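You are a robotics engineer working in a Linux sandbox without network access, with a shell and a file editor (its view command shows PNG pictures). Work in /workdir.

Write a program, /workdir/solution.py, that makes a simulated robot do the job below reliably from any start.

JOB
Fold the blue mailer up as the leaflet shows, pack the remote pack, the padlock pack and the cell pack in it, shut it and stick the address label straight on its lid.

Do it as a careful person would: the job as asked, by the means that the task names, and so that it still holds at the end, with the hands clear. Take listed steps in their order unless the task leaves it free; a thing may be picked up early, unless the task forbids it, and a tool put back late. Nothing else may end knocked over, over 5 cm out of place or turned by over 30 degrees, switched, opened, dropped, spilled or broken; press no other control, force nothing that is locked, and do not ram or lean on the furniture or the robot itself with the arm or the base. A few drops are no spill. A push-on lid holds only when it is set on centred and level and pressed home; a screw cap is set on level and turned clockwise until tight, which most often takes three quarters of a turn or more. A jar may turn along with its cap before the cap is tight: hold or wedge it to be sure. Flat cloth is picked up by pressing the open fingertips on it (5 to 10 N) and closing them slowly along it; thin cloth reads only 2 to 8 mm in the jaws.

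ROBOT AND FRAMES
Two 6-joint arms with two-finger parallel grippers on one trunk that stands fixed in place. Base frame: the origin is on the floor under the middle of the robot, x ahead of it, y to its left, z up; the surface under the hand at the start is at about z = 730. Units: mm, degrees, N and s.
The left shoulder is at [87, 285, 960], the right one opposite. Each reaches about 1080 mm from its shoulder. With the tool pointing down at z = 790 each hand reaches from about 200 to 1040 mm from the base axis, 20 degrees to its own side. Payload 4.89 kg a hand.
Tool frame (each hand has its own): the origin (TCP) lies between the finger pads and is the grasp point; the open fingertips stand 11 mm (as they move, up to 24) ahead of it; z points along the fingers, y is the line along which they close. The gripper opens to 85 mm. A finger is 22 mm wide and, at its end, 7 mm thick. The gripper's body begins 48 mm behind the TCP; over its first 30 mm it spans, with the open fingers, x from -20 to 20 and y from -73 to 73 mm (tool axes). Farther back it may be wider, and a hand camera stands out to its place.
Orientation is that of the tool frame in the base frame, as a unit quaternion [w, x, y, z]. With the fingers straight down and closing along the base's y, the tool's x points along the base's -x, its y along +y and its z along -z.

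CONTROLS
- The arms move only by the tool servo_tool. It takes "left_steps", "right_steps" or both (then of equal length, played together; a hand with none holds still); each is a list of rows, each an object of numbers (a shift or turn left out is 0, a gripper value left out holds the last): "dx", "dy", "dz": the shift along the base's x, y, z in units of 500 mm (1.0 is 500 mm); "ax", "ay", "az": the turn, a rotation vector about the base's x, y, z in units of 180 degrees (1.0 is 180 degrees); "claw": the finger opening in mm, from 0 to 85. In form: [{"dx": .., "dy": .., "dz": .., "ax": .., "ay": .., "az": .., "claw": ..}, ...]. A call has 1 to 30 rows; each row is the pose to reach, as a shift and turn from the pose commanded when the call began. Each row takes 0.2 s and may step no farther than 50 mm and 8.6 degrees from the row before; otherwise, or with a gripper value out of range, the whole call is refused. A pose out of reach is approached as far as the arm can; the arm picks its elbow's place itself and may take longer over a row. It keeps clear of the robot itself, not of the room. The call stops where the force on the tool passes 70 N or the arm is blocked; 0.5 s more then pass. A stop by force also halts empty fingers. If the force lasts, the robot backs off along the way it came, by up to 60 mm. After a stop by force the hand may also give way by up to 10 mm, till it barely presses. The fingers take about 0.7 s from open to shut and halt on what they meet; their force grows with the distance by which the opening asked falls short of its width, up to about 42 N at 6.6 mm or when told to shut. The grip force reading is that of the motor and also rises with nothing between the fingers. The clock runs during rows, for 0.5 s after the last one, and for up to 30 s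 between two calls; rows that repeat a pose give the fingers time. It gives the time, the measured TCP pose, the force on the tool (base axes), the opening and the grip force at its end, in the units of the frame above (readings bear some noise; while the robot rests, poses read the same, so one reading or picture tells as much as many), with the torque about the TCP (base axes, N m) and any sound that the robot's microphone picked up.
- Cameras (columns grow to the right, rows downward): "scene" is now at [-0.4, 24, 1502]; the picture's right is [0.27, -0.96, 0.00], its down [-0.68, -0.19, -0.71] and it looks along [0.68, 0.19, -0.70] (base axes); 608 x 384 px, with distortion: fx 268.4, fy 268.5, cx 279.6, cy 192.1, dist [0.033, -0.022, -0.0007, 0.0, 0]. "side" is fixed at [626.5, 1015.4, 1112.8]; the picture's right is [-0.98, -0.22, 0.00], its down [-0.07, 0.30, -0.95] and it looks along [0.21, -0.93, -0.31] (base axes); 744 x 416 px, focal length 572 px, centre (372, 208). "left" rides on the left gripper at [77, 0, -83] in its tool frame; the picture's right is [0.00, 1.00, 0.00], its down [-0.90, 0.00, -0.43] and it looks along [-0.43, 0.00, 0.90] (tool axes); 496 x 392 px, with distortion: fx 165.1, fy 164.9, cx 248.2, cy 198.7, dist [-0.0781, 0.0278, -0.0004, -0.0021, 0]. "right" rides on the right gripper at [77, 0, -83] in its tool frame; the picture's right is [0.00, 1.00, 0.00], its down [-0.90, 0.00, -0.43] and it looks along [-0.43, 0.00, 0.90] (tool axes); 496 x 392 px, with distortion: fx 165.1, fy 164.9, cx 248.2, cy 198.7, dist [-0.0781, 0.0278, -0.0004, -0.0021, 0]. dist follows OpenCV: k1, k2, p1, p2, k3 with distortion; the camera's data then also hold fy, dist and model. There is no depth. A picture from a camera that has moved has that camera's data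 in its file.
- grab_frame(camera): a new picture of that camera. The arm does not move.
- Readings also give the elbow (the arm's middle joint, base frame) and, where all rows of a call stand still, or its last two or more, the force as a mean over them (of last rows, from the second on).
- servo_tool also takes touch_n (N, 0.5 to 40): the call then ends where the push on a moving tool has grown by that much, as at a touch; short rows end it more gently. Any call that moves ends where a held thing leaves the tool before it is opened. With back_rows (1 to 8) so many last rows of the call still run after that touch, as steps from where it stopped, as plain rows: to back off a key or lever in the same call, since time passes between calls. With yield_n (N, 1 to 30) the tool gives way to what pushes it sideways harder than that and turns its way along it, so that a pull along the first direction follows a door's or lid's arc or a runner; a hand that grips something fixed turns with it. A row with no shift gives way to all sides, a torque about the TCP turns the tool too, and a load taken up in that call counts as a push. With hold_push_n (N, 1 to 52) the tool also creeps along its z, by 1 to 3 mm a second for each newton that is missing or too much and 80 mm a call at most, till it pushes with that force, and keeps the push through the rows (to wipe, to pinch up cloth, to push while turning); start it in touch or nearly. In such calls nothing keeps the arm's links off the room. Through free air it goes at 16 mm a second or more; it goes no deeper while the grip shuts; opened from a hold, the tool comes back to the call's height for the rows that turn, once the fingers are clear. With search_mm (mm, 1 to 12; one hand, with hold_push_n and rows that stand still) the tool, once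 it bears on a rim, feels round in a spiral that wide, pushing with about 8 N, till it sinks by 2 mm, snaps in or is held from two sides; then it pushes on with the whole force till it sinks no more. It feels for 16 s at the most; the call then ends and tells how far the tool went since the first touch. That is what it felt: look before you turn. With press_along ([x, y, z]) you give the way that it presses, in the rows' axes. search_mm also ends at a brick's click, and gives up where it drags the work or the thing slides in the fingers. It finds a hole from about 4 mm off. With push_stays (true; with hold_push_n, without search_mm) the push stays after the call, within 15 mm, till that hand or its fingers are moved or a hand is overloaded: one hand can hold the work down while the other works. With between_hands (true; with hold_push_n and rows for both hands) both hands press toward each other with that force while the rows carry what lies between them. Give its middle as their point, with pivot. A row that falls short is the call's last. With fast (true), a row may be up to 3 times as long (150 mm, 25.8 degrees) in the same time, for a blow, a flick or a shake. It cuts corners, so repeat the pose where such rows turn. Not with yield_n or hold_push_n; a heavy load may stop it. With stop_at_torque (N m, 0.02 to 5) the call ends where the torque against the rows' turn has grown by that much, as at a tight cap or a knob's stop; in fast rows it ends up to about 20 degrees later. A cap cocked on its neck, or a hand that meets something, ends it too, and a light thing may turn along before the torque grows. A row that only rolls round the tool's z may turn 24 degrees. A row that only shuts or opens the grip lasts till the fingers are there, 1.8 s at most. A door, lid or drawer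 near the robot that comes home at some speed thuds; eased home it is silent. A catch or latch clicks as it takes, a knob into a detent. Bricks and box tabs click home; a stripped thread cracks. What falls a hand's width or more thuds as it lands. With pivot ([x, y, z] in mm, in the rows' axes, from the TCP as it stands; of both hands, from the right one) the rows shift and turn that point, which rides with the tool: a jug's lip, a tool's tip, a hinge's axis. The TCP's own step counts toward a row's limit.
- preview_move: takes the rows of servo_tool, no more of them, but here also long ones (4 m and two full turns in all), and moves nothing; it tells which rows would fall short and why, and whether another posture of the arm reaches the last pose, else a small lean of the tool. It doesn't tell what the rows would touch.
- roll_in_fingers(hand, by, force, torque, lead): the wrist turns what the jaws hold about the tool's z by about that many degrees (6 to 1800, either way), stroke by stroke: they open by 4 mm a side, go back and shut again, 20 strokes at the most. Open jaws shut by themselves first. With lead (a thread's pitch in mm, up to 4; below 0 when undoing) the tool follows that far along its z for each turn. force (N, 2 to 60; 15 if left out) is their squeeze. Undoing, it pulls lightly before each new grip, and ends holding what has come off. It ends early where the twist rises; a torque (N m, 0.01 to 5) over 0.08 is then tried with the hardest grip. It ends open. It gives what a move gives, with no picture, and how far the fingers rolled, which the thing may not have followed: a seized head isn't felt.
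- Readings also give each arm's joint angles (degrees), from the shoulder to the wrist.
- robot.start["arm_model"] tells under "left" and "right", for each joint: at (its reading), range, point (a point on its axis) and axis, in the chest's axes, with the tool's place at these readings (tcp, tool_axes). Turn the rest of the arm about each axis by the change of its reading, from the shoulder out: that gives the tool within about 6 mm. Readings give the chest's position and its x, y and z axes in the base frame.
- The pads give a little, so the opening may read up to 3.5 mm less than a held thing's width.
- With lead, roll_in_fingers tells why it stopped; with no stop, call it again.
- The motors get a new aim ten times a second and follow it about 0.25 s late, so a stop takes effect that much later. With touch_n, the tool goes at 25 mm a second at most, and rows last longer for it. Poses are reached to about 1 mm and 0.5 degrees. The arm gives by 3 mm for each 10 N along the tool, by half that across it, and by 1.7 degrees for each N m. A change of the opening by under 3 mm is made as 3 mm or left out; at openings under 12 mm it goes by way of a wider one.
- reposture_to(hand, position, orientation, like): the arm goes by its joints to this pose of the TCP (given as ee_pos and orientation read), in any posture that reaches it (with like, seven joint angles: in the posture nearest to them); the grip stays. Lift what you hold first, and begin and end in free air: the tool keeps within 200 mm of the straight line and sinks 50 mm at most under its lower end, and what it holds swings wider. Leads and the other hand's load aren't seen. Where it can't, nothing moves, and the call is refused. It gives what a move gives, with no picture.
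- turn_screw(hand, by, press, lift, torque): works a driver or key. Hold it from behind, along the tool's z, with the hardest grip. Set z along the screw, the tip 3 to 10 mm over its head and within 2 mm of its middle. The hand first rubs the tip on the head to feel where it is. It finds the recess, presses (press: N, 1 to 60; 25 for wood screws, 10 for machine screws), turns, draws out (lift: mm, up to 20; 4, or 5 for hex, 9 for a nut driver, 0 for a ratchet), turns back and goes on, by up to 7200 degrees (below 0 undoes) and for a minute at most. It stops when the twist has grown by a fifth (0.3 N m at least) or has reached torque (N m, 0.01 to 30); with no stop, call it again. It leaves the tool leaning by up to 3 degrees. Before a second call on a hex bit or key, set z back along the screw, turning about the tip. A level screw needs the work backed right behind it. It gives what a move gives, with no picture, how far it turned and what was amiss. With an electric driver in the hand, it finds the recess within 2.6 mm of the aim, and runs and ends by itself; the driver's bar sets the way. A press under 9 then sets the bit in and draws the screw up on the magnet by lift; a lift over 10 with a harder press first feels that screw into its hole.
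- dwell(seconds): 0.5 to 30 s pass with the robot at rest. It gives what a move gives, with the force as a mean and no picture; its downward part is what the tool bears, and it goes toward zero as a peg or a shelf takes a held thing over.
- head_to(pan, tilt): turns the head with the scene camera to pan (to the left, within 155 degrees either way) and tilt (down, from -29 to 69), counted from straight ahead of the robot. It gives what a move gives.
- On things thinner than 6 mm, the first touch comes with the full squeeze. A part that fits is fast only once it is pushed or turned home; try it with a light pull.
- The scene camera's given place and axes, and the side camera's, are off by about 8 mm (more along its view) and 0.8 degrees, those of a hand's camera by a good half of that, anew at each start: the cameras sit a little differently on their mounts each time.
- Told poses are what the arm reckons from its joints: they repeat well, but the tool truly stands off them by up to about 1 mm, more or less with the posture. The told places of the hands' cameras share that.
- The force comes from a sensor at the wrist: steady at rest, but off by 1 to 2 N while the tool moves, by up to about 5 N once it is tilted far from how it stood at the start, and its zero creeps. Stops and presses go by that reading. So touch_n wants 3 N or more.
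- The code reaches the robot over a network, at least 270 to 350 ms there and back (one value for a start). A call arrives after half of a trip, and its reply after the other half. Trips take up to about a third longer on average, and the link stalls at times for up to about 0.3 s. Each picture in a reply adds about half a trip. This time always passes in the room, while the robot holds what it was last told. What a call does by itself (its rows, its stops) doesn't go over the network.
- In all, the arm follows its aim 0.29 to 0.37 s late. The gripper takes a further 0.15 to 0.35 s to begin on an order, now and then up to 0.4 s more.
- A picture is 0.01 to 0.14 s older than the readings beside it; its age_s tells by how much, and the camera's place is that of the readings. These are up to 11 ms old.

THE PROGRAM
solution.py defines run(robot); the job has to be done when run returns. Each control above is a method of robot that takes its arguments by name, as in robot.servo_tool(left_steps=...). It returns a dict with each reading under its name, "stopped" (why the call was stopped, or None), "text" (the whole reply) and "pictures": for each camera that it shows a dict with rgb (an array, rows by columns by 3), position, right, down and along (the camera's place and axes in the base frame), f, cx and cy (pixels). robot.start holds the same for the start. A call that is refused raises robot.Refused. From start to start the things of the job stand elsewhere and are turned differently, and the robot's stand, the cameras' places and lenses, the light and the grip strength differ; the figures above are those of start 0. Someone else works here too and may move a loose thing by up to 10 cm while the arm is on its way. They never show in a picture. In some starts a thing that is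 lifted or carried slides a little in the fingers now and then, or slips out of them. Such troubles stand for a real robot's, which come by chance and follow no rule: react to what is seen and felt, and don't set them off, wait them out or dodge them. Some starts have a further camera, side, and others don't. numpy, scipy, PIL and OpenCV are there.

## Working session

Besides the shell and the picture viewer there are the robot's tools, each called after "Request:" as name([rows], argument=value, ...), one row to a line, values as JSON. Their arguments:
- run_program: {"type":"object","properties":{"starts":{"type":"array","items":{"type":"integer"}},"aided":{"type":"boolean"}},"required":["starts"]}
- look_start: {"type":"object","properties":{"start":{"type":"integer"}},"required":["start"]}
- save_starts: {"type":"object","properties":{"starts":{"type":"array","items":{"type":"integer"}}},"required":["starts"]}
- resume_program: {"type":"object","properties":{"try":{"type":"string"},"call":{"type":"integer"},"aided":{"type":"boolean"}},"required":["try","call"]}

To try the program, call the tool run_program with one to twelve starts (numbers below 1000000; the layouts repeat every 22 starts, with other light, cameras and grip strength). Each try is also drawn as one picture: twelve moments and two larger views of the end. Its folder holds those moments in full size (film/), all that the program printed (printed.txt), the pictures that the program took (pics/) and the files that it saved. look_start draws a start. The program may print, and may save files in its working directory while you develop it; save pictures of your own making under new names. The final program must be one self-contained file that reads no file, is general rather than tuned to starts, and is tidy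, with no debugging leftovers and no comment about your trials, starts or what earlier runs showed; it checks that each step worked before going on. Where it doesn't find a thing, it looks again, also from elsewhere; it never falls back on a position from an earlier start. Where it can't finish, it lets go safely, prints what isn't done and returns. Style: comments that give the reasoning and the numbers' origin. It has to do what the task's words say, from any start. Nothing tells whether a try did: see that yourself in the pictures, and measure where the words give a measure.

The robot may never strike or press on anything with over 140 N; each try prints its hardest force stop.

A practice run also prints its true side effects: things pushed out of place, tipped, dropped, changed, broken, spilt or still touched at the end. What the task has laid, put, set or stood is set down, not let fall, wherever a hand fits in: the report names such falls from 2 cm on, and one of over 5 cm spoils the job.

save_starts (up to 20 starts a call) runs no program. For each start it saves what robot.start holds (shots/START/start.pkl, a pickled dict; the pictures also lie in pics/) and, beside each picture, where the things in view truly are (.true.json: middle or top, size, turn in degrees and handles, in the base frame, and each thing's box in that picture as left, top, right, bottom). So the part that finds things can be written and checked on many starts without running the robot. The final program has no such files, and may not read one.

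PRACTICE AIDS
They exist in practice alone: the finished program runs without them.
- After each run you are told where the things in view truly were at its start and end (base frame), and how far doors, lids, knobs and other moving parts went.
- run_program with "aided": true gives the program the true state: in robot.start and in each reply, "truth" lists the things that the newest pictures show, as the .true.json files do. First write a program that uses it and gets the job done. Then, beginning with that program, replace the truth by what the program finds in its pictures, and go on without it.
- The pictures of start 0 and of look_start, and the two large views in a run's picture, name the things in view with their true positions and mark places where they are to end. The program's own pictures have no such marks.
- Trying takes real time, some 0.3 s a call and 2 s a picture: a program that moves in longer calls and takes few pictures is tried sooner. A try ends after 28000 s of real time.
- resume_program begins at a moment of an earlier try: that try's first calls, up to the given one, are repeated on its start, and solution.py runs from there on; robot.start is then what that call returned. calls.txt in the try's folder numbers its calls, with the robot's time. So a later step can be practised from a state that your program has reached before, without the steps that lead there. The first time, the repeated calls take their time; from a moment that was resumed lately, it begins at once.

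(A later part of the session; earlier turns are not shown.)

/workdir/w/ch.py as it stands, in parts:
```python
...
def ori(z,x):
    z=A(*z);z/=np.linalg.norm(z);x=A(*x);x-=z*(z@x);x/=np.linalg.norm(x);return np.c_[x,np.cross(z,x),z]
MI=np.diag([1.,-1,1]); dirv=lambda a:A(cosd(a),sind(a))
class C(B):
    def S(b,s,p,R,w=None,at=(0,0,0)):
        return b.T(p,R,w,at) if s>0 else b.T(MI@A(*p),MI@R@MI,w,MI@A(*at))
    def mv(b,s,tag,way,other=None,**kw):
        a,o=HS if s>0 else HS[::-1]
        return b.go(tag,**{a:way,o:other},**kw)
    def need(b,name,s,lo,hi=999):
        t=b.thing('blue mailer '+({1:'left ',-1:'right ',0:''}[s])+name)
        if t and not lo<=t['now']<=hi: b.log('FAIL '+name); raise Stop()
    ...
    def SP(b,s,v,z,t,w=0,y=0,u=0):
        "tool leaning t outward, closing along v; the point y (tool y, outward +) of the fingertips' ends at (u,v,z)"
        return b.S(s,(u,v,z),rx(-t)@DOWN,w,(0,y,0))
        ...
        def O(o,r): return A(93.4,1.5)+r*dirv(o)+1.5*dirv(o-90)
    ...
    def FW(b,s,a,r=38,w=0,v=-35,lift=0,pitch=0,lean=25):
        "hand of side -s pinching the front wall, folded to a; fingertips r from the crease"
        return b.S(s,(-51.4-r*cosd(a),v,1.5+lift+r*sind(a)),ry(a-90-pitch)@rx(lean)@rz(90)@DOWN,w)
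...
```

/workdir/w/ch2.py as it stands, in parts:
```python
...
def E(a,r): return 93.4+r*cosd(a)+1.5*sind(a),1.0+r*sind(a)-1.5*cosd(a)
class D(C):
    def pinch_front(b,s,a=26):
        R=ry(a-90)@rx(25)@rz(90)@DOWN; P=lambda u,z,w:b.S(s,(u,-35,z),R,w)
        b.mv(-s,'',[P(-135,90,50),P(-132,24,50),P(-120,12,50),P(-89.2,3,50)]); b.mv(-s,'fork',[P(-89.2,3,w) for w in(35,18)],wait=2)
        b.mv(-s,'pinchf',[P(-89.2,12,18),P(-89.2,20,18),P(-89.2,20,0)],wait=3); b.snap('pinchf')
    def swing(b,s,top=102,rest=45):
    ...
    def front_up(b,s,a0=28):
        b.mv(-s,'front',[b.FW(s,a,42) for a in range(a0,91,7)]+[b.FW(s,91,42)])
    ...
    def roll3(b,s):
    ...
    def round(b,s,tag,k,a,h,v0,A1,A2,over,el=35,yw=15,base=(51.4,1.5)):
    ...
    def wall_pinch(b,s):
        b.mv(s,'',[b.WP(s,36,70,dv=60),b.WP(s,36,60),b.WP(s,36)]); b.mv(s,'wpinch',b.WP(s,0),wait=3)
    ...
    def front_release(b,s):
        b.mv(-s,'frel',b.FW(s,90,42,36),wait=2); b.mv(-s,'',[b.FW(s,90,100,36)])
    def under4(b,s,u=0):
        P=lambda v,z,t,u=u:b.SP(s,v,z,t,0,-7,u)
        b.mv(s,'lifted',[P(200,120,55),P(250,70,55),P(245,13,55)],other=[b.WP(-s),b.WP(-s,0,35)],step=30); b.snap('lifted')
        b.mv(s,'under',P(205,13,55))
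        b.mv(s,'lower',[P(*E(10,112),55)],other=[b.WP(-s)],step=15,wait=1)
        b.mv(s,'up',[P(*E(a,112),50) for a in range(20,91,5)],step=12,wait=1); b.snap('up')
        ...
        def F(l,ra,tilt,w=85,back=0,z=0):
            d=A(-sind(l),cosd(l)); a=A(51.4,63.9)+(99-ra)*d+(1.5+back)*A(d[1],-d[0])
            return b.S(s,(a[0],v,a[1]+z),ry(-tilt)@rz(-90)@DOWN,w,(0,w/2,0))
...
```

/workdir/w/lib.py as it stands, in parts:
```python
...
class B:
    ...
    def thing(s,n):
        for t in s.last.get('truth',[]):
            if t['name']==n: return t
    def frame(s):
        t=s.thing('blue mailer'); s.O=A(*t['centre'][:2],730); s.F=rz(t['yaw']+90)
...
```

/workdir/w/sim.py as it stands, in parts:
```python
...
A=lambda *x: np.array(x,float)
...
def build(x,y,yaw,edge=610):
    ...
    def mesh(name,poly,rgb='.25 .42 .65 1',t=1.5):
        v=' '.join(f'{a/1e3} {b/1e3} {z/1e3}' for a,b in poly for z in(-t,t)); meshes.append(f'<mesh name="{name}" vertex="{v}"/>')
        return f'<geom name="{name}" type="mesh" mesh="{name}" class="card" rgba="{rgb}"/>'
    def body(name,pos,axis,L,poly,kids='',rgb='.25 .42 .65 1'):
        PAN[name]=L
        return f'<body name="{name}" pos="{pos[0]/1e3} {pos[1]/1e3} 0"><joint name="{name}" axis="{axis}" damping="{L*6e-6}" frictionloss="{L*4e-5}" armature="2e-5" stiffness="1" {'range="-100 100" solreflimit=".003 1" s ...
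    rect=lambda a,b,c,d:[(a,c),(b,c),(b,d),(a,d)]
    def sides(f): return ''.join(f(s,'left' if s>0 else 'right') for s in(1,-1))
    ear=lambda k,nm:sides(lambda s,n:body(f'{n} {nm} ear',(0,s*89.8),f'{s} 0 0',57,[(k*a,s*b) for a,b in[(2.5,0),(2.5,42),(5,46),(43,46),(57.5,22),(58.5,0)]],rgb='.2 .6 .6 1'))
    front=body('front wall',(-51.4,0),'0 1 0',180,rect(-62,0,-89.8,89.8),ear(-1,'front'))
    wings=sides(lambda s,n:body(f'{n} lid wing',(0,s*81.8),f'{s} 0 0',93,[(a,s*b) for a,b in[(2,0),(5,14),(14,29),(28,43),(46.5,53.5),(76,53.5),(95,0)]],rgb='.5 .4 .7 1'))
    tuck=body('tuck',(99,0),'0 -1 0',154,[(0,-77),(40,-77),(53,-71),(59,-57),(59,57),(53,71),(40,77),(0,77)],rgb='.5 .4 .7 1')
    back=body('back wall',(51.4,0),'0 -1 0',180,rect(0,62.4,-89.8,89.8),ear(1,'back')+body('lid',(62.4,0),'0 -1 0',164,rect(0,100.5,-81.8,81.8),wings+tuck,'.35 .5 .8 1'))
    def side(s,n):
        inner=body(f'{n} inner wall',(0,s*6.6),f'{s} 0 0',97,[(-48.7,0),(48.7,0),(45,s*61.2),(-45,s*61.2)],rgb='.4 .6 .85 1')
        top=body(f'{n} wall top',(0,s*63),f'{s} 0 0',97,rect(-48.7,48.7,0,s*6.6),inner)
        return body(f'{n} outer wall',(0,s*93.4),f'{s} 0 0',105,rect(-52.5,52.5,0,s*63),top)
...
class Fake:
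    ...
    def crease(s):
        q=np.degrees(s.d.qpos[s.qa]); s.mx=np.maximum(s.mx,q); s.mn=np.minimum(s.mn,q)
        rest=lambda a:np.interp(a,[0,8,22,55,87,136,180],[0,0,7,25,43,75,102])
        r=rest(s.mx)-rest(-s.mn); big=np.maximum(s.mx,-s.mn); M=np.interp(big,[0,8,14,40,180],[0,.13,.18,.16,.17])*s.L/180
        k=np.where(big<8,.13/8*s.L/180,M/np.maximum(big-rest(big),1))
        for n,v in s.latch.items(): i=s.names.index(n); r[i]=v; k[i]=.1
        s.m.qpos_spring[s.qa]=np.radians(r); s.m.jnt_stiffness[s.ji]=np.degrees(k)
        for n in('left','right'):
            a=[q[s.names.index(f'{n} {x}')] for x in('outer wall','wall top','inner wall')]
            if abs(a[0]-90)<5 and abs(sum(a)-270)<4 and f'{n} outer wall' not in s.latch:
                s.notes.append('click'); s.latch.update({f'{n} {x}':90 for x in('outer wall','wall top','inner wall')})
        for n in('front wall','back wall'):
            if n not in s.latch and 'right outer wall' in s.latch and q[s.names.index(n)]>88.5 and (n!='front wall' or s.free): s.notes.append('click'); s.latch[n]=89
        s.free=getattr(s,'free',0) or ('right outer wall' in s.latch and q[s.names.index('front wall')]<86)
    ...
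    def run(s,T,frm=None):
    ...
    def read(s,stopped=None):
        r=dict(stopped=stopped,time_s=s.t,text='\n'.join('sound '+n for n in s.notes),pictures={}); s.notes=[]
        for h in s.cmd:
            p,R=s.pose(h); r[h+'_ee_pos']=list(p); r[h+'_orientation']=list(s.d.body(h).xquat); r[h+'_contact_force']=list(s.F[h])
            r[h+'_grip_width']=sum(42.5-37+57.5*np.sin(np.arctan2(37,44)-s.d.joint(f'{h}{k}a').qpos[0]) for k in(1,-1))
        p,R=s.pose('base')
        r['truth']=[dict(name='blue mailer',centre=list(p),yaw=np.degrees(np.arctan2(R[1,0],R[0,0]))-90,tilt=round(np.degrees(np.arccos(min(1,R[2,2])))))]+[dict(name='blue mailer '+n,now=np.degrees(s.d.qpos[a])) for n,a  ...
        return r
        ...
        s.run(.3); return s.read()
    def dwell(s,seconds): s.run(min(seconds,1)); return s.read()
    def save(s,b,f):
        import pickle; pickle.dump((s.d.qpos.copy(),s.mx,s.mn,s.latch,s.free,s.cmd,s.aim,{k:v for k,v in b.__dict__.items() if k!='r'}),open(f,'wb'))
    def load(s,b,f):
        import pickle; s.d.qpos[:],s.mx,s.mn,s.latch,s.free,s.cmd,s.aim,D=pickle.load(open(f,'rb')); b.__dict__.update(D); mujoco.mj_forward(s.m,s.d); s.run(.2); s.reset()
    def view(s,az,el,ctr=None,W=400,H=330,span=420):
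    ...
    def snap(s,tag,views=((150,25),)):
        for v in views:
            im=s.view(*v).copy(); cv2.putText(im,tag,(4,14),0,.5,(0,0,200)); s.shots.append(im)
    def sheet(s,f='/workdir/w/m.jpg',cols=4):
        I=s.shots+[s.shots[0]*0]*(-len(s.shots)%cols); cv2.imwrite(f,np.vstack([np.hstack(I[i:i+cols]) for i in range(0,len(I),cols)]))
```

```bash
cd /workdir/w
python3 - <<'E'
s=open('sim.py').read()
s=s.replace("r=rest(s.mx)-rest(-s.mn);","s.cr=getattr(s,'cr',0*q)+(q>s.mx-3)*(.055*s.mx-getattr(s,'cr',0*q))*.004/8; r=rest(s.mx)-rest(-s.mn)+s.cr;")
s=s.replace("np.maximum(big-rest(big),1))","np.maximum(big-rest(big),1))")
s=s.replace("def dwell(s,seconds): s.run(min(seconds,1)); return s.read()","def dwell(s,seconds):\n        s.run(min(seconds,.5)); q=np.degrees(s.d.qpos[s.qa]); s.cr+=(q>s.mx-3)*(.055*s.mx-s.cr)*(1-np.exp(-seconds/8)); s.run(.2); return s.read()")
s=s.replace("s.latch,s.free,s.cmd,s.aim,{k","s.latch,s.free,s.cmd,s.aim,s.cr,{k").replace("s.latch,s.free,s.cmd,s.aim,D=","s.latch,s.free,s.cmd,s.aim,s.cr,D=")
s=s.replace("[(2.5,0),(2.5,42),(5,46),(43,46),(57.5,22),(58.5,0)]","[(3.6,0),(3.2,42),(5,46),(43,46),(58.2,22),(58.5,0)]")
open('sim.py','w').write(s)
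E
cat >> ch2.py <<'E'
    def BW(b,s,a,r,v,el=None):
        "closed fingers' side against the outside of the back wall or lid, folded to a"
        el=np.interp(a,[60,100,140],[22,35,48]) if el is None else el
        du=np.interp(a,[40,85,105,140],[.12,-.2,-.2,.05]); roll=np.interp(a,[95,140],[0,50])
        R=ori((du,-cosd(el),-sind(el)),(-cosd(roll),0,sind(roll)))
        n=A(sind(a),0,-cosd(a)); off=1.5+11*abs(R[:,0]@n)+7*abs(R[:,1]@n)
        return b.S(s,A(51.4+r*cosd(a),v,1.5+r*sind(a))+off*n,R,0)
    def over_back(b,s,a0=25,top=139,holds=(20,)):
        P=lambda a,v=None:b.BW(s,a,np.interp(a,[80,105],[110,50]),np.interp(a,[80,105],[104,68]) if v is None else v)
        b.mv(s,'',[P(a0+15,200),P(a0,165)]); b.mv(s,'bu0',P(a0)); b.snap('bu0')
        b.mv(s,'bu80',[P(a) for a in range(a0,81,5)],step=20); b.snap('bu80')
        b.mv(s,'bu105',[P(a) for a in range(80,106,5)],step=20); b.snap('bu105')
        for t in holds:
            b.mv(s,'over',[P(a) for a in list(range(105,top,5))+[top]],step=12); b.dwell(t,'held'); b.snap('over',cam='side')
            b.mv(s,'',[P(a) for a in range(top,104,-7)]+[b.BW(s,a,50,68,35) for a in (100,90,80,68)]); b.dwell(.5,'rest'); b.snap('rest')
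        b.mv(s,'buoff',b.BW(s,68,55,175,35))
E
cat > t5.py <<'E'
from ch2 import *; from sim import *
r=Fake(y=200); b=D(r); b.frame(); s=-1
b.snap=lambda t,cam=None:None
b.pinch_front(s); b.swing(s); del b.snap; r.save(b,'s1.pk')
E
cat > t6.py <<'E'
from ch2 import *; from sim import *
r=Fake(y=200); b=D(r); r.load(b,'s1.pk'); s=-1
V=((250,20),(300,30))
b.snap=lambda t,cam=None:r.snap(t,V)
b.over_back(s); r.sheet(); del b.snap; r.save(b,'s1b.pk')
E
time python3 t5.py | cut -c1-220 | tail -4; time python3 t6.py | cut -c1-260
```

```text
#5 press L(-89,35,20)F(0,0,1)w3 R(141,-62,12)F(0,3,15)w-0 M(0,0,2)y-0 f=25 q5=260 frontwall~Lpad:12 lid~Rpad:4
#6 swing L(81,35,145)F(-2,-2,2)w3 R(141,-62,12)F(1,0,14)w-0 M(62,0,54)y179 t101 b=99 f=2 lid=2 q5=260 frontwall~Lpad:11 lid~Rpad:6
#7 ease L(-46,34,109)F(1,-2,-1)w3 R(141,-62,12)F(0,1,14)w-0 M(15,-1,39)y0 t44 b=42 f=10 lid=2 frontwall~Lpad:9 lid~Rpad:4
#9 lay L(-89,35,20)F(0,0,2)w3 R(121,-193,99)F(0,0,0)w0 M(0,0,2)y0 t1 b=47 f=25 q5=260 frontwall~Lpad:10
#11 bu0 L(-89,35,20)F(0,0,1)w3 R(156,-104,38)F(0,0,0)w0 M(0,0,2)y0 t1 b=47 f=25 q5=260 frontwall~Lpad:11
#12 bu80 L(-89,35,20)F(-1,1,1)w3 R(84,-104,108)F(1,0,0)w-0 M(-1,0,2)y-0 RlidW=2 b=78 f=25 lid=3 sing0.40 q5=260 frontwall~Lpad:10 Rlidwing~Rcpl:1 Rlidwing~Rpad:1 Rlidwing~Rfol:2
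#13 bu105 L(-90,35,20)F(-3,2,0)w3 R(52,-68,54)F(3,-1,1)w-0 M(-1,0,2)y-0 b=103 f=25 q5=260 frontwall~Lpad:9 Rlidwing~Rpad:3 Rlidwing~Rlink:5 backwall~Rpad:5 lid~Rpad:3
#14 over L(-90,35,20)F(-3,1,-1)w3 R(20,-68,42)F(2,-1,2)w-0 M(-3,-2,2)y-1 b=136 f=26 q5=260 frontwall~Lpad:10 backwall~Rpad:3
#15 held L(-90,35,20)F(-2,1,0)w3 R(20,-68,42)F(2,-1,2)w-0 M(-3,-2,2)y-1 b=136 f=25 q5=260 frontwall~Lpad:9 backwall~Rpad:3
#17 rest L(-89,35,20)F(0,0,1)w3 R(83,-68,43)F(0,0,0)w0 M(-2,-2,3)y-1 t1 b=81 f=25 q5=260 frontwall~Lpad:11 backwall~Rpad:3
#18 buoff L(-89,35,20)F(0,0,1)w3 R(85,-175,47)F(0,0,0)w-0 M(-2,-2,3)y-1 t1 b=81 f=25 q5=260 frontwall~Lpad:10
real	0m6.697s
user	0m6.422s
sys	0m0.197s

real	0m6.966s
user	0m6.970s
sys	0m0.117s
```

View /workdir/w/m.jpg

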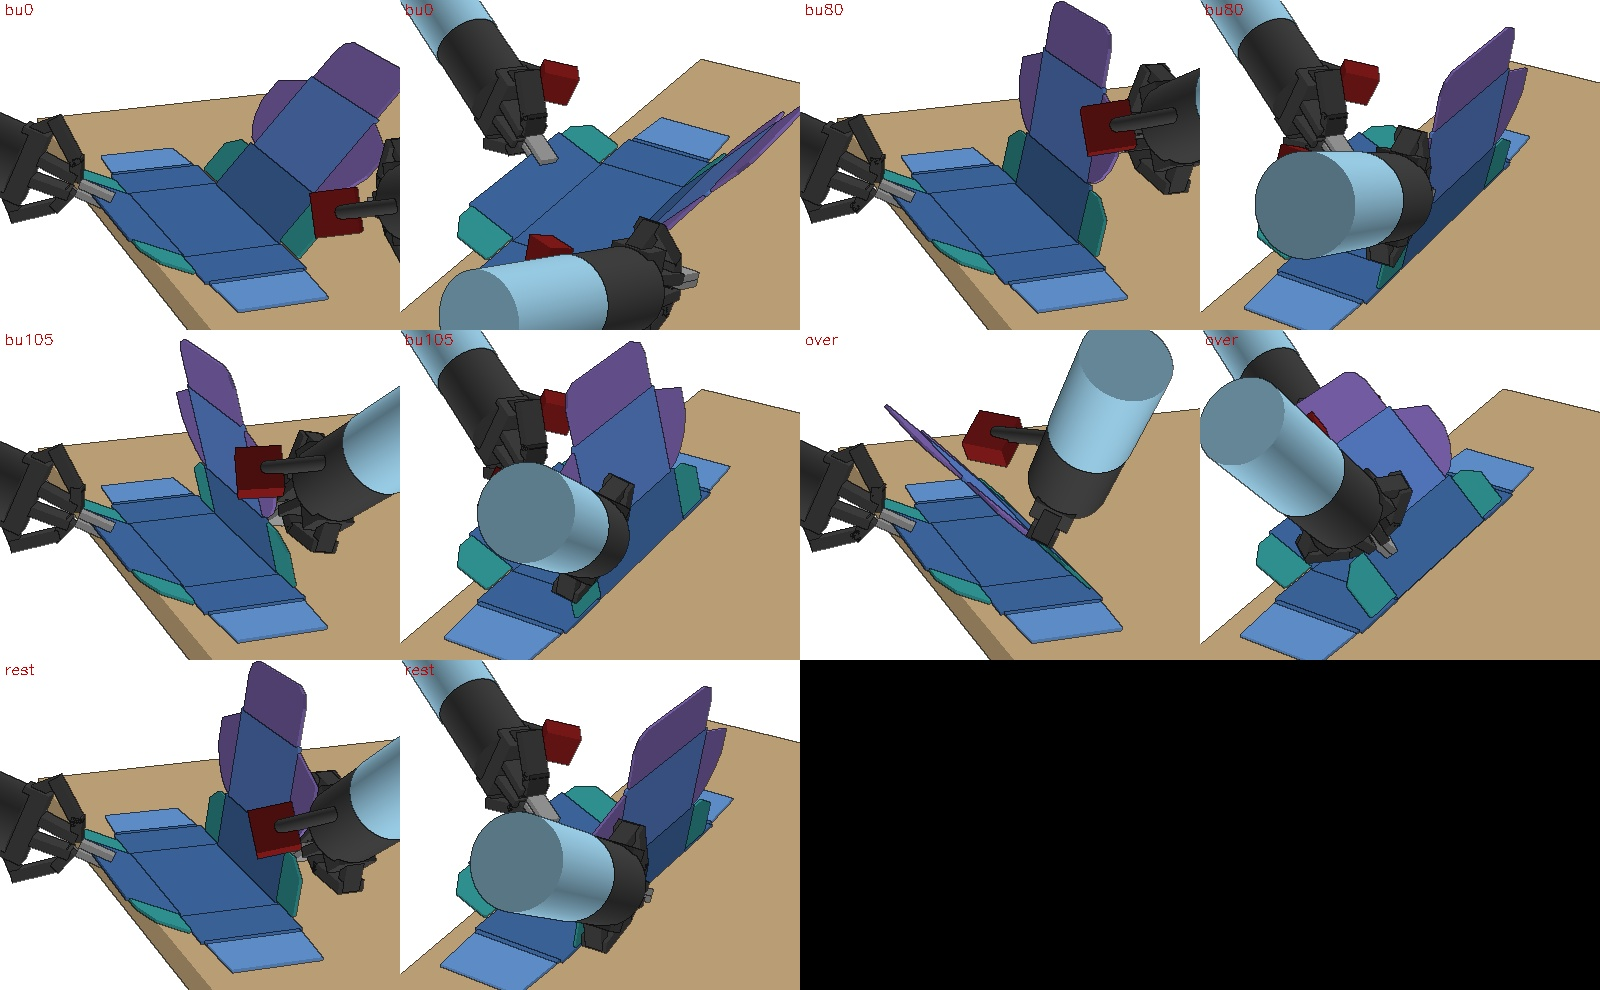

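```bash
cd /workdir/w; cat >> ch2.py <<'E'
    def nudge_back(b,s,top=93,tag='nudge'):
        P=lambda a,v=68:b.BW(s,a,52,v,35)
        b.mv(s,'',[b.S(s,(60,165,75),b.F.T@P(62)[1] if s>0 else MI@b.F.T@P(62)[1]@MI,0),P(62,150),P(66)]); b.mv(s,tag,[P(80),P(top)],step=10,wait=1); b.snap(tag)
        b.mv(s,tag+'off',[P(80),P(70),P(66,150)],step=25)
    def under5(b,s,u=-15):
        P=lambda v,z,t,u=u:b.SP(s,v,z,t,0,-7,u)
        b.mv(s,'lifted',[P(200,120,55),P(250,70,55),P(245,13,55)],other=[b.FW(s,70,42,lift=8),b.FW(s,50,42,lift=22),b.FW(s,42,42,lift=38)],step=30); b.snap('lifted')
        b.mv(s,'under',P(205,13,55))
        b.mv(s,'lower',[P(*E(10,112),55)],other=[b.FW(s,50,42,lift=12),b.FW(s,60,42),b.FW(s,75,42),b.FW(s,91,42)],step=15,wait=1)
        b.mv(s,'up',[P(*E(a,112),50,u=u*(90-a)/70) for a in range(20,91,5)],step=12,wait=1); b.snap('up')
E
cat > t7.py <<'E'
from ch2 import *; from sim import *
r=Fake(y=200); b=D(r); r.load(b,'s1b.pk'); s=-1
V=((250,20),)
b.snap=lambda t,cam=None:r.snap(t,V) if t in('nudge','lifted','up','shut','wpinch','fear','bear') else None
b.front_up(s)
b.round(s,'fear',-1,90,30,89.8,34,28,2)
b.round(s,'bear',1,80,30,89.8,34,28,10)
b.nudge_back(s)
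b.under5(s); b.roll3(s); b.nudge_back(s)
b.wall_pinch(s); b.front_release(s); s=1; V=((125,25),)
b.round(s,'bear',1,89,30,89.8,34,28,2)
b.round(s,'fear',-1,89,30,89.8,34,28,2)
b.under4(s); b.roll3(s); del b.snap; r.save(b,'s3.pk'); r.sheet()
E
time python3 t7.py | cut -c1-290 | sed -E 's/ (frontwall~Lpad|Routerwall~Rpad|Rinnerwall~Rpad):[0-9]+//g'; head -24 ../runs/021_start2/calls.txt | cut -c1-100
```

```text
#19 front L(-51,35,44)F(0,0,1)w3 R(85,-175,47)F(0,0,0)w-0 M(0,0,2)y-0 t1 b=81 f=90
#21 fear90 L(-50,35,44)F(0,2,1)w3 R(-23,-92,32)F(0,-1,0)w-0 M(1,1,3)y0 t1 RfE=97 b=80 f=89 Rfrontear~Rpad:2
#22 fear L(-51,35,44)F(-2,1,1)w3 R(-38,-60,32)F(2,-1,0)w-0 M(0,0,3)y-0 t1 RfE=178 b=80 f=89 Rfrontear~Rpad:3
#23 fearoff L(-51,35,44)F(0,0,1)w3 R(-15,-160,56)F(0,0,0)w-0 M(0,0,3)y-0 t1 RfE=103 b=80 f=89 Rfrontear~Rpad:1
#25 bear90 L(-51,35,44)F(-1,1,1)w3 R(29,-92,36)F(1,-1,0)w-0 M(0,7,3)y-0 t1 RbE=85 RfE=103 b=89 f=90 Rbackear~Rpad:18 Lcpl~lid:1
#26 bear L(-50,35,44)F(1,2,2)w3 R(51,-60,32)F(-2,-2,1)w0 M(2,9,3)y1 t2 RbE=153 RfE=103 b=56 f=88 Rbackear~Rpad:4
#27 bearoff L(-51,35,44)F(0,0,1)w3 R(21,-160,62)F(0,0,0)w-0 M(0,8,3)y-0 t2 RbE=87 RfE=103 b=81 f=89 Rbackear~Rpad:0
#29 nudge L(-51,36,44)F(-4,6,1)w3 R(62,-70,55)F(4,-6,0)w-1 M(-1,8,7)y1 t3 LO=2 RbE=87 RfE=103 RlidW=-6 b=92 f=91 Rlidwing~Rpalm:7 backwall~Rpad:7 Rlidwing~Rlink:4
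#30 nudgeoff L(-51,35,44)F(0,0,1)w3 R(85,-150,43)F(0,0,0)w-0 M(0,8,3)y-0 t2 RbE=87 RfE=103 b=80 f=89 Rlidwing~Rlink:2
#31 lifted L(-83,35,67)F(0,0,-1)w3 R(-15,-249,7)F(0,0,0)w0 M(-3,8,39)y0 t3 RbE=87 RfE=103 b=80 f=39
#32 under L(-83,35,67)F(0,0,-1)w3 R(-15,-209,7)F(0,0,0)w0 M(-3,8,39)y0 t3 RbE=87 RfE=103 b=80 f=39
#33 lower L(-51,35,44)F(0,0,1)w3 R(-15,-208,13)F(0,0,0)w-0 M(0,8,4)y-0 t2 RI=4 RO=6 RT=4 RbE=87 RfE=103 b=80 f=89
#34 up L(-51,35,44)F(0,1,1)w3 R(0,-100,108)F(0,-1,0)w-0 M(0,9,4)y0 t2 RI=4 RO=82 RT=5 RbE=87 RfE=103 b=81 f=88
#35 open L(-51,35,44)F(0,1,1)w3 R(0,-120,84)F(0,-1,0)w68 M(0,9,4)y0 t2 RI=4 RO=82 RT=5 RbE=87 RfE=103 b=81 f=88
#36 x50 L(-50,35,44)F(1,1,1)w3 R(0,-77,73)F(0,-1,2)w68 M(1,9,4)y0 t2 RI=11 RO=91 RT=32 RbE=91 RfE=103 b=81 f=88
#37 two L(-50,35,44)F(1,1,0)w3 R(0,-73,68)F(0,-1,2)w68 M(1,9,4)y0 t2 RI=10 RO=91 RT=44 RbE=91 RfE=103 b=81 f=88
#38 x135 L(-51,35,43)F(0,-1,0)w3 R(0,-74,34)F(0,1,2)w41 M(0,8,3)y-0 t2 RI=47 RO=89 RT=97 RbE=89 RfE=93 b=81 f=89
#39 down L(-51,35,43)F(0,-1,1)w3 R(0,-78,9)F(0,1,1)w34 M(0,8,4)y-0 t2 RI=67 RO=89 RT=97 RbE=89 RfE=91 b=81 f=89
#40 w28 L(-51,35,44)F(0,-1,1)w3 R(0,-81,9)F(0,2,0)w28 M(0,8,4)y-0 t2 RI=73 RO=89 RT=97 RbE=89 RfE=90 b=81 f=88
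#41 w22 L(-51,35,44)F(0,-2,2)w3 R(0,-84,9)F(0,2,0)w22 M(0,8,4)y-0 t2 RI=81 RO=90 RT=94 RbE=89 RfE=90 b=81 f=88
#42 w16 L(-51,34,44)F(0,-3,1)w3 R(0,-86,9)F(0,4,0)w16 |sound click M(0,8,4)y-0 t2 RI=90 RO=90 RT=90 RbE=89 RfE=90 b=81 f=88
#43 w10 L(-51,34,43)F(1,-8,1)w3 R(0,-89,9)F(-1,9,0)w11 M(0,3,4)y-1 t2 RI=90 RO=90 RT=90 RbE=89 RfE=89 b=81 f=88
#44 w0 L(-51,34,43)F(0,-6,1)w3 R(0,-89,9)F(0,6,0)w9 M(0,2,4)y-0 t3 RI=90 RO=90 RT=90 RbE=89 RfE=89 b=81 f=88
#45 open L(-51,35,44)F(0,0,1)w3 R(0,-90,9)F(0,0,0)w30 M(0,3,4)y-0 t3 RI=90 RO=90 RT=90 RbE=89 RfE=90 b=81 f=88
#46 away L(-51,35,44)F(0,0,1)w3 R(0,-90,85)F(0,0,0)w30 M(0,3,4)y-0 t3 RI=90 RO=90 RT=90 RbE=89 RfE=90 b=81 f=88
#48 top L(-50,35,43)F(3,-1,-2)w3 R(-1,-88,66)F(-4,-1,19)w-0 M(2,4,4)y0 t2 RI=90 RO=91 RT=90 RbE=90 RfE=90 b=81 f=90 Rwalltop~Rpad:9
#49 off L(-51,35,44)F(0,0,1)w3 R(0,-88,85)F(0,0,0)w-0 M(0,3,4)y-0 t3 RI=90 RO=90 RT=90 RbE=89 RfE=90 b=81 f=88
#51 nudge L(-52,37,44)F(-9,11,-1)w3 R(63,-71,55)F(9,-11,2)w-0 M(-2,6,8)y1 t3 LO=3 RI=90 RO=90 RT=90 RbE=89 RfE=90 RlidW=-8 b=91 f=91 lid=-2 Rlidwing~Rpalm:6 backwall~Rpad:10 Rlidwing~Rlink:3
#52 nudgeoff L(-51,35,44)F(0,0,1)w3 R(85,-150,43)F(0,0,0)w-0 M(0,6,4)y-0 t3 RI=90 RO=90 RT=90 RbE=89 RfE=90 b=89 f=88 Rlidwing~Rpalm:5
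#54 wpinch L(-51,34,43)F(0,-6,1)w3 R(-5,-89,32)F(0,6,0)w9 M(0,2,4)y-0 t3 RI=90 RO=90 RT=90 RbE=89 RfE=89 b=89 f=88
#55 frel L(-51,35,44)F(0,0,0)w36 R(-5,-90,32)F(0,0,0)w9 M(0,0,4)y-0 t3 RI=90 RO=90 RT=90 RbE=89 RfE=89 b=89 f=77
#58 bear90 L(24,92,32)F(0,1,0)w-0 R(-5,-90,32)F(0,-1,0)w9 M(0,0,5)y-0 t4 LbE=97 RI=90 RO=90 RT=90 RbE=89 RfE=89 b=89 f=77 Lbackear~Lpad:2
#59 bear L(39,60,32)F(-2,0,0)w-0 R(-5,-90,32)F(1,0,0)w9 M(2,0,5)y-0 t3 LbE=170 RI=90 RO=90 RT=90 RbE=89 RfE=89 b=88 f=77 Lbackear~Lpad:3
#60 bearoff L(16,160,57)F(0,0,0)w-0 R(-5,-90,32)F(0,0,0)w9 M(0,0,5)y0 t4 LbE=98 RI=90 RO=90 RT=90 RbE=89 RfE=89 b=89 f=77 Lbackear~Lpad:1
#62 fear90 L(-24,92,32)F(0,1,0)w-0 R(-5,-90,32)F(0,-1,-1)w9 M(0,0,6)y0 t4 LbE=98 LfE=97 RI=90 RO=90 RT=90 RbE=89 RfE=89 b=89 f=77 Lfrontear~Lpad:2
#63 fear L(-39,60,32)F(2,0,0)w-0 R(-5,-90,32)F(-2,0,0)w9 M(-1,0,6)y1 t4 LbE=98 LfE=168 RI=90 RO=90 RT=90 RbE=89 RfE=89 b=89 f=76 Lfrontear~Lpad:3
#64 fearoff L(-16,160,57)F(0,0,0)w-0 R(-5,-90,32)F(0,0,0)w9 M(0,0,6)y0 t5 LbE=98 LfE=97 RI=90 RO=90 RT=90 RbE=89 RfE=89 b=89 f=76 Lfrontear~Lpad:1
#65 lifted L(0,249,7)F(0,0,0)w0 R(-5,-90,67)F(0,0,0)w9 M(-1,0,41)y0 t5 LbE=98 LfE=97 RI=90 RO=90 RT=90 RbE=89 RfE=89 b=89 f=77
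#66 under L(0,209,7)F(0,0,0)w0 R(-5,-90,67)F(0,0,-1)w9 M(-1,0,41)y-0 t5 LbE=98 LfE=97 RI=90 RO=90 RT=90 RbE=89 RfE=89 b=89 f=77
#67 lower L(0,208,13)F(0,0,0)w-0 R(-5,-90,32)F(0,0,0)w9 M(0,0,7)y0 t5 LI=4 LO=7 LT=4 LbE=98 LfE=97 RI=90 RO=90 RT=90 RbE=90 RfE=90 b=89 f=76 Linnerwall~Lpad:1
#68 up L(0,100,108)F(0,1,0)w-0 R(-5,-90,32)F(0,-1,-1)w9 M(0,0,7)y0 t6 LI=4 LO=87 LT=4 LbE=98 LfE=97 RI=90 RO=90 RT=90 RbE=89 RfE=89 b=89 f=76 Linnerwall~Lpad:2
#69 open L(0,120,84)F(0,1,0)w68 R(-5,-90,32)F(0,-1,0)w9 M(0,0,7)y0 t6 LI=4 LO=87 LT=4 LbE=98 LfE=97 RI=90 RO=90 RT=90 RbE=89 RfE=89 b=89 f=76 Linnerwall~Lpad:1
#70 x50 L(0,77,73)F(0,1,1)w68 R(-5,-90,31)F(0,-1,-1)w9 M(0,0,7)y0 t5 LI=10 LO=91 LT=44 LbE=99 LfE=97 RI=90 RO=90 RT=90 RbE=89 RfE=89 b=89 f=77 Linnerwall~Lpad:2
#71 two L(0,73,68)F(0,1,2)w68 R(-5,-90,31)F(0,0,-1)w9 M(0,0,6)y0 t5 LI=10 LO=91 LT=54 LbE=98 LfE=97 RI=90 RO=90 RT=90 RbE=89 RfE=89 b=89 f=77 Linnerwall~Lpad:2
#72 x135 L(0,74,34)F(0,0,1)w41 R(-5,-90,31)F(0,0,-2)w9 M(2,0,6)y-0 t4 LI=52 LO=90 LT=88 LbE=98 LfE=92 RI=90 RO=90 RT=90 RbE=89 RfE=89 b=89 f=77 Linnerwall~Lpad:2 Louterwall~Lpad:2
#73 down L(0,78,9)F(0,0,1)w34 R(-5,-90,31)F(0,0,-1)w9 M(2,0,7)y0 t4 LI=70 LO=91 LT=86 LbE=97 LfE=93 RI=90 RO=90 RT=90 RbE=89 RfE=89 b=89 f=77 Linnerwall~Lpad:2 Louterwall~Llink:2
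#74 w28 L(0,81,9)F(0,0,0)w28 R(-5,-90,31)F(0,0,-1)w9 M(2,0,7)y0 t4 LI=76 LO=90 LT=86 LbE=94 LfE=91 RI=90 RO=90 RT=90 RbE=89 RfE=89 b=89 f=77 Louterwall~Llink:1 Linnerwall~Lpad:2
#75 w22 L(0,84,9)F(0,0,0)w22 R(-5,-90,31)F(0,-1,-1)w9 M(2,0,7)y-0 t4 LI=82 LO=90 LT=86 LbE=92 LfE=90 RI=90 RO=90 RT=90 RbE=89 RfE=89 b=89 f=77 Louterwall~Lpad:1 Linnerwall~Lpad:1
#76 w16 L(0,87,9)F(0,0,1)w16 R(-5,-90,31)F(0,0,-1)w9 M(1,0,7)y-0 t4 LI=88 LO=90 LT=86 LbE=91 LfE=90 RI=90 RO=90 RT=90 RbE=89 RfE=89 b=89 f=77 Louterwall~Lpad:2 Linnerwall~Lpad:1
#77 w10 L(0,90,9)F(0,0,0)w10 R(-5,-90,32)F(0,0,-1)w9 |sound click M(1,0,7)y0 t4 LI=90 LO=90 LT=90 LbE=90 LfE=90 RI=90 RO=90 RT=90 RbE=89 RfE=89 b=89 f=77 base~Lpad:2
#78 w0 L(0,90,9)F(0,1,0)w9 R(-5,-90,31)F(0,-1,-1)w9 M(1,0,7)y0 t4 LI=90 LO=90 LT=90 LbE=89 LfE=89 RI=90 RO=90 RT=90 RbE=89 RfE=89 b=89 f=77 base~Lpad:2 Louterwall~Lpad:18 Linnerwall~Lpad:17
#79 open L(0,90,9)F(0,0,0)w30 R(-5,-90,32)F(0,0,-1)w9 M(1,0,7)y0 t5 LI=90 LO=90 LT=90 LbE=90 LfE=89 RI=90 RO=90 RT=90 RbE=89 RfE=89 b=89 f=77 base~Lpad:1
#80 away L(0,90,85)F(0,0,0)w30 R(-5,-90,32)F(0,0,-1)w9 M(0,0,7)y0 t5 LI=90 LO=90 LT=90 LbE=90 LfE=89 RI=90 RO=90 RT=90 RbE=89 RfE=89 b=89 f=77
#82 top L(0,88,66)F(-1,1,20)w-0 R(-5,-91,30)F(1,0,-5)w9 M(5,-1,4)y0 t2 LI=90 LO=91 LT=90 LbE=90 LfE=90 RI=90 RO=90 RT=90 RbE=89 RfE=89 b=89 f=77 Lwalltop~Lpad:7
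#83 off L(0,88,85)F(0,0,0)w-0 R(-5,-90,32)F(0,0,0)w9 M(5,0,8)y0 LI=90 LO=90 LT=90 LbE=90 LfE=89 RI=90 RO=90 RT=90 RbE=89 RfE=89 b=89 f=77
1 3.6 s servo_tool
2 5.0 s servo_tool
3 7.5 s servo_tool
4 10.9 s servo_tool
5 12.4 s servo_tool
6 13.8 s dwell
7 17.1 s servo_tool
8 19.6 s servo_tool
9 21.4 s servo_tool
10 24.4 s servo_tool
11 25.5 s servo_tool
12 29.7 s servo_tool
13 31.2 s servo_tool
14 35.6 s servo_tool
15 38.3 s servo_tool
16 40.4 s servo_tool
17 43.2 s servo_tool
18 46.1 s servo_tool
19 50.1 s servo_tool
20 53.1 s servo_tool
21 55.5 s servo_tool
22 57.6 s servo_tool
23 59.5 s servo_tool
24 62.5 s servo_tool
real	0m32.799s
user	0m31.014s
sys	0m0.145s
```

```bash
cd /workdir/w; python3 - <<'E'
s=open('ch2.py').read()
s=s.replace("""        P=lambda a,v=68:b.BW(s,a,52,v,35)
        b.mv(s,'',[b.S(s,(60,165,75),b.F.T@P(62)[1] if s>0 else MI@b.F.T@P(62)[1]@MI,0),P(62,150),P(66)]); b.mv(s,tag,[P(80),P(top)],step=10,wait=1); b.snap(tag)
        b.mv(s,tag+'off',[P(80),P(70),P(66,150)],step=25)""","""        R=ori((-.15,-cosd(28),-sind(28)),(-1,0,0)); P=lambda a,v=79,z=0:b.S(s,(51.4+50*cosd(a)+13,v,48+z),R,0)
        b.mv(s,'',[P(90,175,35),P(62,150,10),P(62)]); b.mv(s,tag,[P(80),P(top)],step=10,wait=1); b.snap(tag)
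        b.mv(s,tag+'off',[P(80),P(68),P(68,150,10),P(90,175,35)],step=25)""")
open('ch2.py','w').write(s)
s=open('t7.py').read()
s=s.replace("1,80,30,89.8,34,28,10","1,88,26,89.8,34,33,14")
s=s[:s.index("b.under5")]+"r.sheet()\n"
open('t7b.py','w').write(s)
E
python3 t7b.py | cut -c1-290 | tail -6
cd ..; cat > solution.py <<'E'
import sys; sys.path.insert(0,'/workdir/w')
from ch2 import *
def run(robot):
    b=D(robot); b.O=A(686,200,730); b.F=rz(-1); b.claw['left']=0; s=-1
    try:
        b.log('start'); m=b.thing('blue mailer'); b.O[:2]=m['centre'][:2]; b.O-=b.F@A(2,0,0)
        b.over_back(s,top=143,holds=(3,10,30)); b.need('back wall',0,74)
        b.front_up(s)
        b.round(s,'fear',-1,90,30,89.8,34,28,2); b.need('front ear',s,75)
        b.round(s,'bear',1,88,26,89.8,34,33,14); b.need('back ear',s,75)
        b.nudge_back(s); b.under5(s); b.roll3(s); b.need('wall top',s,84); b.nudge_back(s)
        b.mv(1,'f93',b.FW(s,94,42),wait=1); b.mv(1,'',b.FW(s,90,42))
        b.wall_pinch(s); b.front_release(s); s=1
        b.round(s,'bear',1,89,30,89.8,34,28,2)
        b.round(s,'fear',-1,89,30,89.8,34,28,2)
        b.under4(s); b.roll3(s); b.pic('side')
    except Stop: pass
E
```

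```text
#23 fearoff L(-51,35,44)F(0,0,1)w3 R(-15,-160,56)F(0,0,0)w-0 M(0,0,3)y-0 t1 RfE=103 b=80 f=89 frontwall~Lpad:8 Rfrontear~Rpad:1
#25 bear90 L(-51,35,44)F(0,1,1)w3 R(19,-92,29)F(0,-1,0)w-0 M(1,3,3)y0 t1 RbE=93 RfE=103 b=84 f=89 frontwall~Lpad:19 Rbackear~Rpad:22 Lcpl~lid:1
#26 bear L(-50,35,44)F(3,0,2)w3 R(51,-60,28)F(-3,-1,1)w-0 M(2,3,3)y1 t2 RbE=163 RfE=103 b=55 f=88 frontwall~Lpad:11 Rbackear~Rpad:3
#27 bearoff L(-51,35,44)F(0,0,1)w3 R(11,-160,54)F(0,0,0)w-0 M(0,2,3)y-0 t2 RbE=93 RfE=103 b=80 f=89 frontwall~Lpad:11 Rbackear~Rpad:2
#29 nudge L(-51,35,44)F(-2,0,1)w3 R(62,-79,48)F(2,0,0)w-0 M(0,2,3)y-0 t2 RbE=93 RfE=103 b=92 f=89 frontwall~Lpad:8 backwall~Rpad:3
#30 nudgeoff L(-51,35,44)F(0,0,1)w3 R(64,-175,83)F(0,0,0)w-0 M(0,2,3)y-0 t2 RbE=93 RfE=103 b=80 f=89 frontwall~Lpad:8
```

```bash
cd /workdir/w; cat > t8.py <<'E'
from ch2 import *; from sim import *
import sys
r=Fake(y=200); b=D(r); r.load(b,'s1b.pk'); s=-1
b.snap=lambda t,cam=None:None
b.front_up(s); r.save(b,'s1c.pk') if 0 else None
k=1;a=88;h=float(sys.argv[1]);A1=34;A2=33;el=35;yw=float(sys.argv[2])
e1=A(0,1,0); e3=A(k*cosd(a),0,sind(a)); e2=A(-k*sind(a),0,cosd(a)); O=A(k*51.4,89.8,1.5)+h*e3
d=-cosd(el)*(cosd(yw)*e1+sind(yw)*e2)-sind(el)*e3; R=ori(d,(-1,0,0))
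Q=lambda x,y,up=0:b.S(s,O+x*e1+y*e2+A(0,0,up),R,0)
b.mv(s,'',[Q(85,-35,25),Q(A1,-32)])
for t in range(0,91,15): b.mv(s,f't{t}',Q(A1*cosd(t)+2,A2*sind(t)),step=12); r.snap(f't{t}',((250,30),))
r.sheet()
E
python3 t8.py 26 15 | cut -c1-250 | sed -E 's/ L\([^ ]*//; s/ frontwall~Lpad:[0-9]+//'
```

```text
#19 front R(85,-175,47)F(0,0,0)w-0 M(0,0,2)y-0 t1 b=81 f=90
#21 t0 R(53,-126,27)F(2,0,0)w-0 M(-1,0,2)y-1 t1 RbE=10 b=99 f=90 Rbackear~Rpad:2
#22 t15 R(44,-125,28)F(4,-3,1)w-0 M(-1,-1,3)y-1 t1 RO=-3 RT=2 RbE=17 b=104 f=90 Rbackear~Rpad:2
#23 t30 R(37,-123,29)F(8,-8,4)w-0 M(-3,-1,4)y-2 t1 RO=-6 RT=4 RbE=24 b=107 f=91 Rbackear~Rpad:11 Lcpl~lid:0
#24 t45 R(30,-119,30)F(11,-13,7)w-0 M(-7,1,5)y-2 t2 RO=-7 RT=5 RbE=33 b=104 f=94 Rbackear~Rpad:22
#25 t60 R(24,-109,28)F(1,-1,0)w-0 M(0,1,3)y-0 t1 RbE=72 b=85 f=90 Rbackear~Rpad:1
#26 t75 R(20,-101,29)F(0,-1,0)w-0 M(0,2,3)y-0 t1 RbE=83 b=85 f=90 Rbackear~Rpad:1
#27 t90 R(19,-92,29)F(0,-1,0)w-0 M(1,2,3)y0 t1 RbE=94 b=85 f=89 Rbackear~Rpad:1
```

```bash
cd /workdir/w; sed -i 's/1,88,26,89.8,34,33,14/1,84,14,89.8,37,30,7/' t7b.py ../solution.py; python3 t7b.py | cut -c1-290 | tail -5| sed -E 's/ L\([^ ]*//; s/ frontwall~Lpad:[0-9]+//'
```

```text
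#25 bear90 R(23,-92,19)F(0,-1,0)w-0 M(0,1,3)y0 t2 RbE=96 RfE=103 b=89 f=89 Rbackear~Rpad:2
#26 bear R(45,-57,16)F(-2,-1,1)w-0 M(2,1,3)y1 t2 RbE=177 RfE=103 b=72 f=88 Rbackear~Rpad:3
#27 bearoff R(15,-160,44)F(0,0,0)w-0 M(0,0,3)y-0 t2 RbE=102 RfE=103 b=80 f=89 Rbackear~Rpad:1
#29 nudge R(62,-79,48)F(2,-1,0)w-0 M(-1,0,3)y-0 t2 RbE=102 RfE=103 b=92 f=89 Rlidwing~Rlink:1 backwall~Rpad:2
#30 nudgeoff R(64,-175,83)F(0,0,0)w-0 M(0,0,3)y-0 t2 RbE=102 RfE=103 b=80 f=89 Rlidwing~Rlink:0
```

```bash
cd /workdir; sed -i 's/1,84,14,89.8,37,30,7/1,84,14,89.8,37,30,4/' solution.py
```

```text
(no output)
```

Request:
resume_program(try="021_start2", call=17, aided=true)

```text
start 2: the program crashed; ended at 193 s after 50 calls; force stops 0; side effects: order box front is still touched; order box right inner is still touched; picture: runs/024_start2/film.png
truly, at the start (base frame, mm): blue mailer middle [773.0, 171.0, 731.0], turned -91.0 degrees; remote pack middle [723.0, -89.0, 739.0], turned -84.0 degrees; blue mailer inside top [777.0, 171.0, 733.0], turned -91.0 degrees; padlock pack middle [910.0, -1.0, 738.0], turned 45.0 degrees; cell pack middle [658.0, 10.0, 738.0], turned -90.0 degrees; address label middle [926.0, 446.0, 806.0], turned -72.0 degrees; blue mailer left front ear middle [694.0, 285.0, 731.0], turned to -0.0 degrees (shut 90.0, open 0.0); green lead middle [727.0, -170.0, 734.0]; blue mailer left inner wall middle [777.0, 365.0, 731.0], turned to -0.0 degrees (shut 90.0, open 0.0); blue mailer left wall top middle [776.0, 331.0, 731.0], turned to -0.0 degrees (shut 90.0, open 0.0); blue mailer left outer wall middle [776.0, 296.0, 731.0], turned to -0.0 degrees (shut 90.0, open 0.0); blue mailer right front ear middle [689.0, 60.0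, 731.0], turned to -0.0 degrees (shut 90.0, open 0.0); blue mailer front wall middle [690.0, 173.0, 731.0], turned to 0.0 degrees (shut 90.0, open 0.0); black lead middle [726.0, -275.0, 734.0]; blue mailer right inner wall middle [769.0, -23.0, 731.0], turned to -0.0 degrees (shut 90.0, open 0.0); blue mailer right wall top middle [770.0, 11.0, 731.0], turned to -0.0 degrees (shut 90.0, open 0.0)
truly, at the end (base frame, mm): blue mailer middle [692.0, 201.0, 732.0], turned -91.0 degrees; remote pack middle [724.0, -88.0, 739.0], turned -86.0 degrees; blue mailer inside top [696.0, 201.0, 733.0], turned -91.0 degrees; padlock pack middle [910.0, -1.0, 738.0], turned 45.0 degrees; cell pack middle [606.0, 13.0, 738.0], turned -89.0 degrees; address label middle [926.0, 446.0, 806.0], turned -72.0 degrees; blue mailer right inner wall middle [690.0, 81.0, 787.0], turned to 77.4 degrees (shut 90.0, open 0.0); blue mailer front wall middle [640.0, 202.0, 763.0], turned to 89.1 degrees (shut 90.0, open 0.0); blue mailer right front ear middle [661.0, 112.0, 762.0], turned to 89.9 degrees (shut 90.0, open 0.0); blue mailer right back ear middle [734.0, 108.0, 768.0], turned to 84.9 degrees (shut 90.0, open 0.0); blue mailer left front ear middle [642.0, 314.0, 762.0], turned to 0.0 degrees (shut 90.0, open 0.0); blue mailer right wall top middle [689.0, 54.0, 770.0], turned to 42.7 degrees (shut 90.0, open 0.0); blue mailer right outer wall middle [690.0, 81.0, 749.0], turned to 33.8 degrees (shut 90.0, open 0.0); blue mailer right lid wing middle [784.0, 95.0, 836.0], turned to 12.4 degrees (shut 90.0, open 0.0); blue mailer left outer wall middle [694.0, 326.0, 732.0], turned to 0.5 degrees (shut 90.0, open 0.0); blue mailer back wall middle [756.0, 200.0, 760.0], turned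 to 66.0 degrees (shut 90.0, open 0.0)
truly, parts that move: blue mailer left front ear turns from 90 (shut) to 0 (open) degrees: -0 at the start, -0 to -0 on the way, 0 at the end; blue mailer left inner wall turns from 90 (shut) to 0 (open) degrees: -0 at the start, -0 to -0 on the way, -0 at the end; blue mailer left wall top turns from 90 (shut) to 0 (open) degrees: -0 at the start, -0 to -0 on the way, -0 at the end; blue mailer left outer wall turns from 90 (shut) to 0 (open) degrees: -0 at the start, -0 to 0.7 on the way, 0.5 at the end; blue mailer right front ear turns from 90 (shut) to 0 (open) degrees: -0 at the start, -0 to 172 on the way, 89.9 at the end; blue mailer front wall turns from 90 (shut) to 0 (open) degrees: 0 at the start, 0 to 90.1 on the way, 89.1 at the end; blue mailer right inner wall turns from 90 (shut) to 0 (open) degrees: -0 at the start, -0 to 119 on the way, 77.4 at the end; blue mailer right wall top turns from 90 (shut) to 0 (open) degrees: -0 at the start, -0 to 71.8 on the way, 42.7 at the end
Traceback (most recent call last):
  File "solution.py", line 11, in run
    b.nudge_back(s); b.under5(s); b.roll3(s); b.need('wall top',s,84); b.nudge_back(s)
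                                  ~~~~~~~^^^
  File "/workdir/w/ch2.py", line 40, in roll3
    b.mv(s,'',b.SP(s,88,72,0,0),wait=3); b.mv(s,'top',b.SP(s,88,60,0,0),step=4,wait=1); b.mv(s,'off',b.SP(s,88,85,0,0))
    ~~~~^^^^^^^^^^^^^^^^^^^^^^^^^^^^^^^
  File "/workdir/w/ch.py", line 10, in mv
    return b.go(tag,**{a:way,o:other},**kw)
           ~~~~^^^^^^^^^^^^^^^^^^^^^^^^^^^^
  File "/workdir/w/lib.py", line 80, in go
    s.log('  (left)'); i=min(N-1,i+int(st.split()[1])-1)
                                   ~~~^^^^^^^^^^^^^^^
ValueError: invalid literal for int() with base 10: 'in'
```

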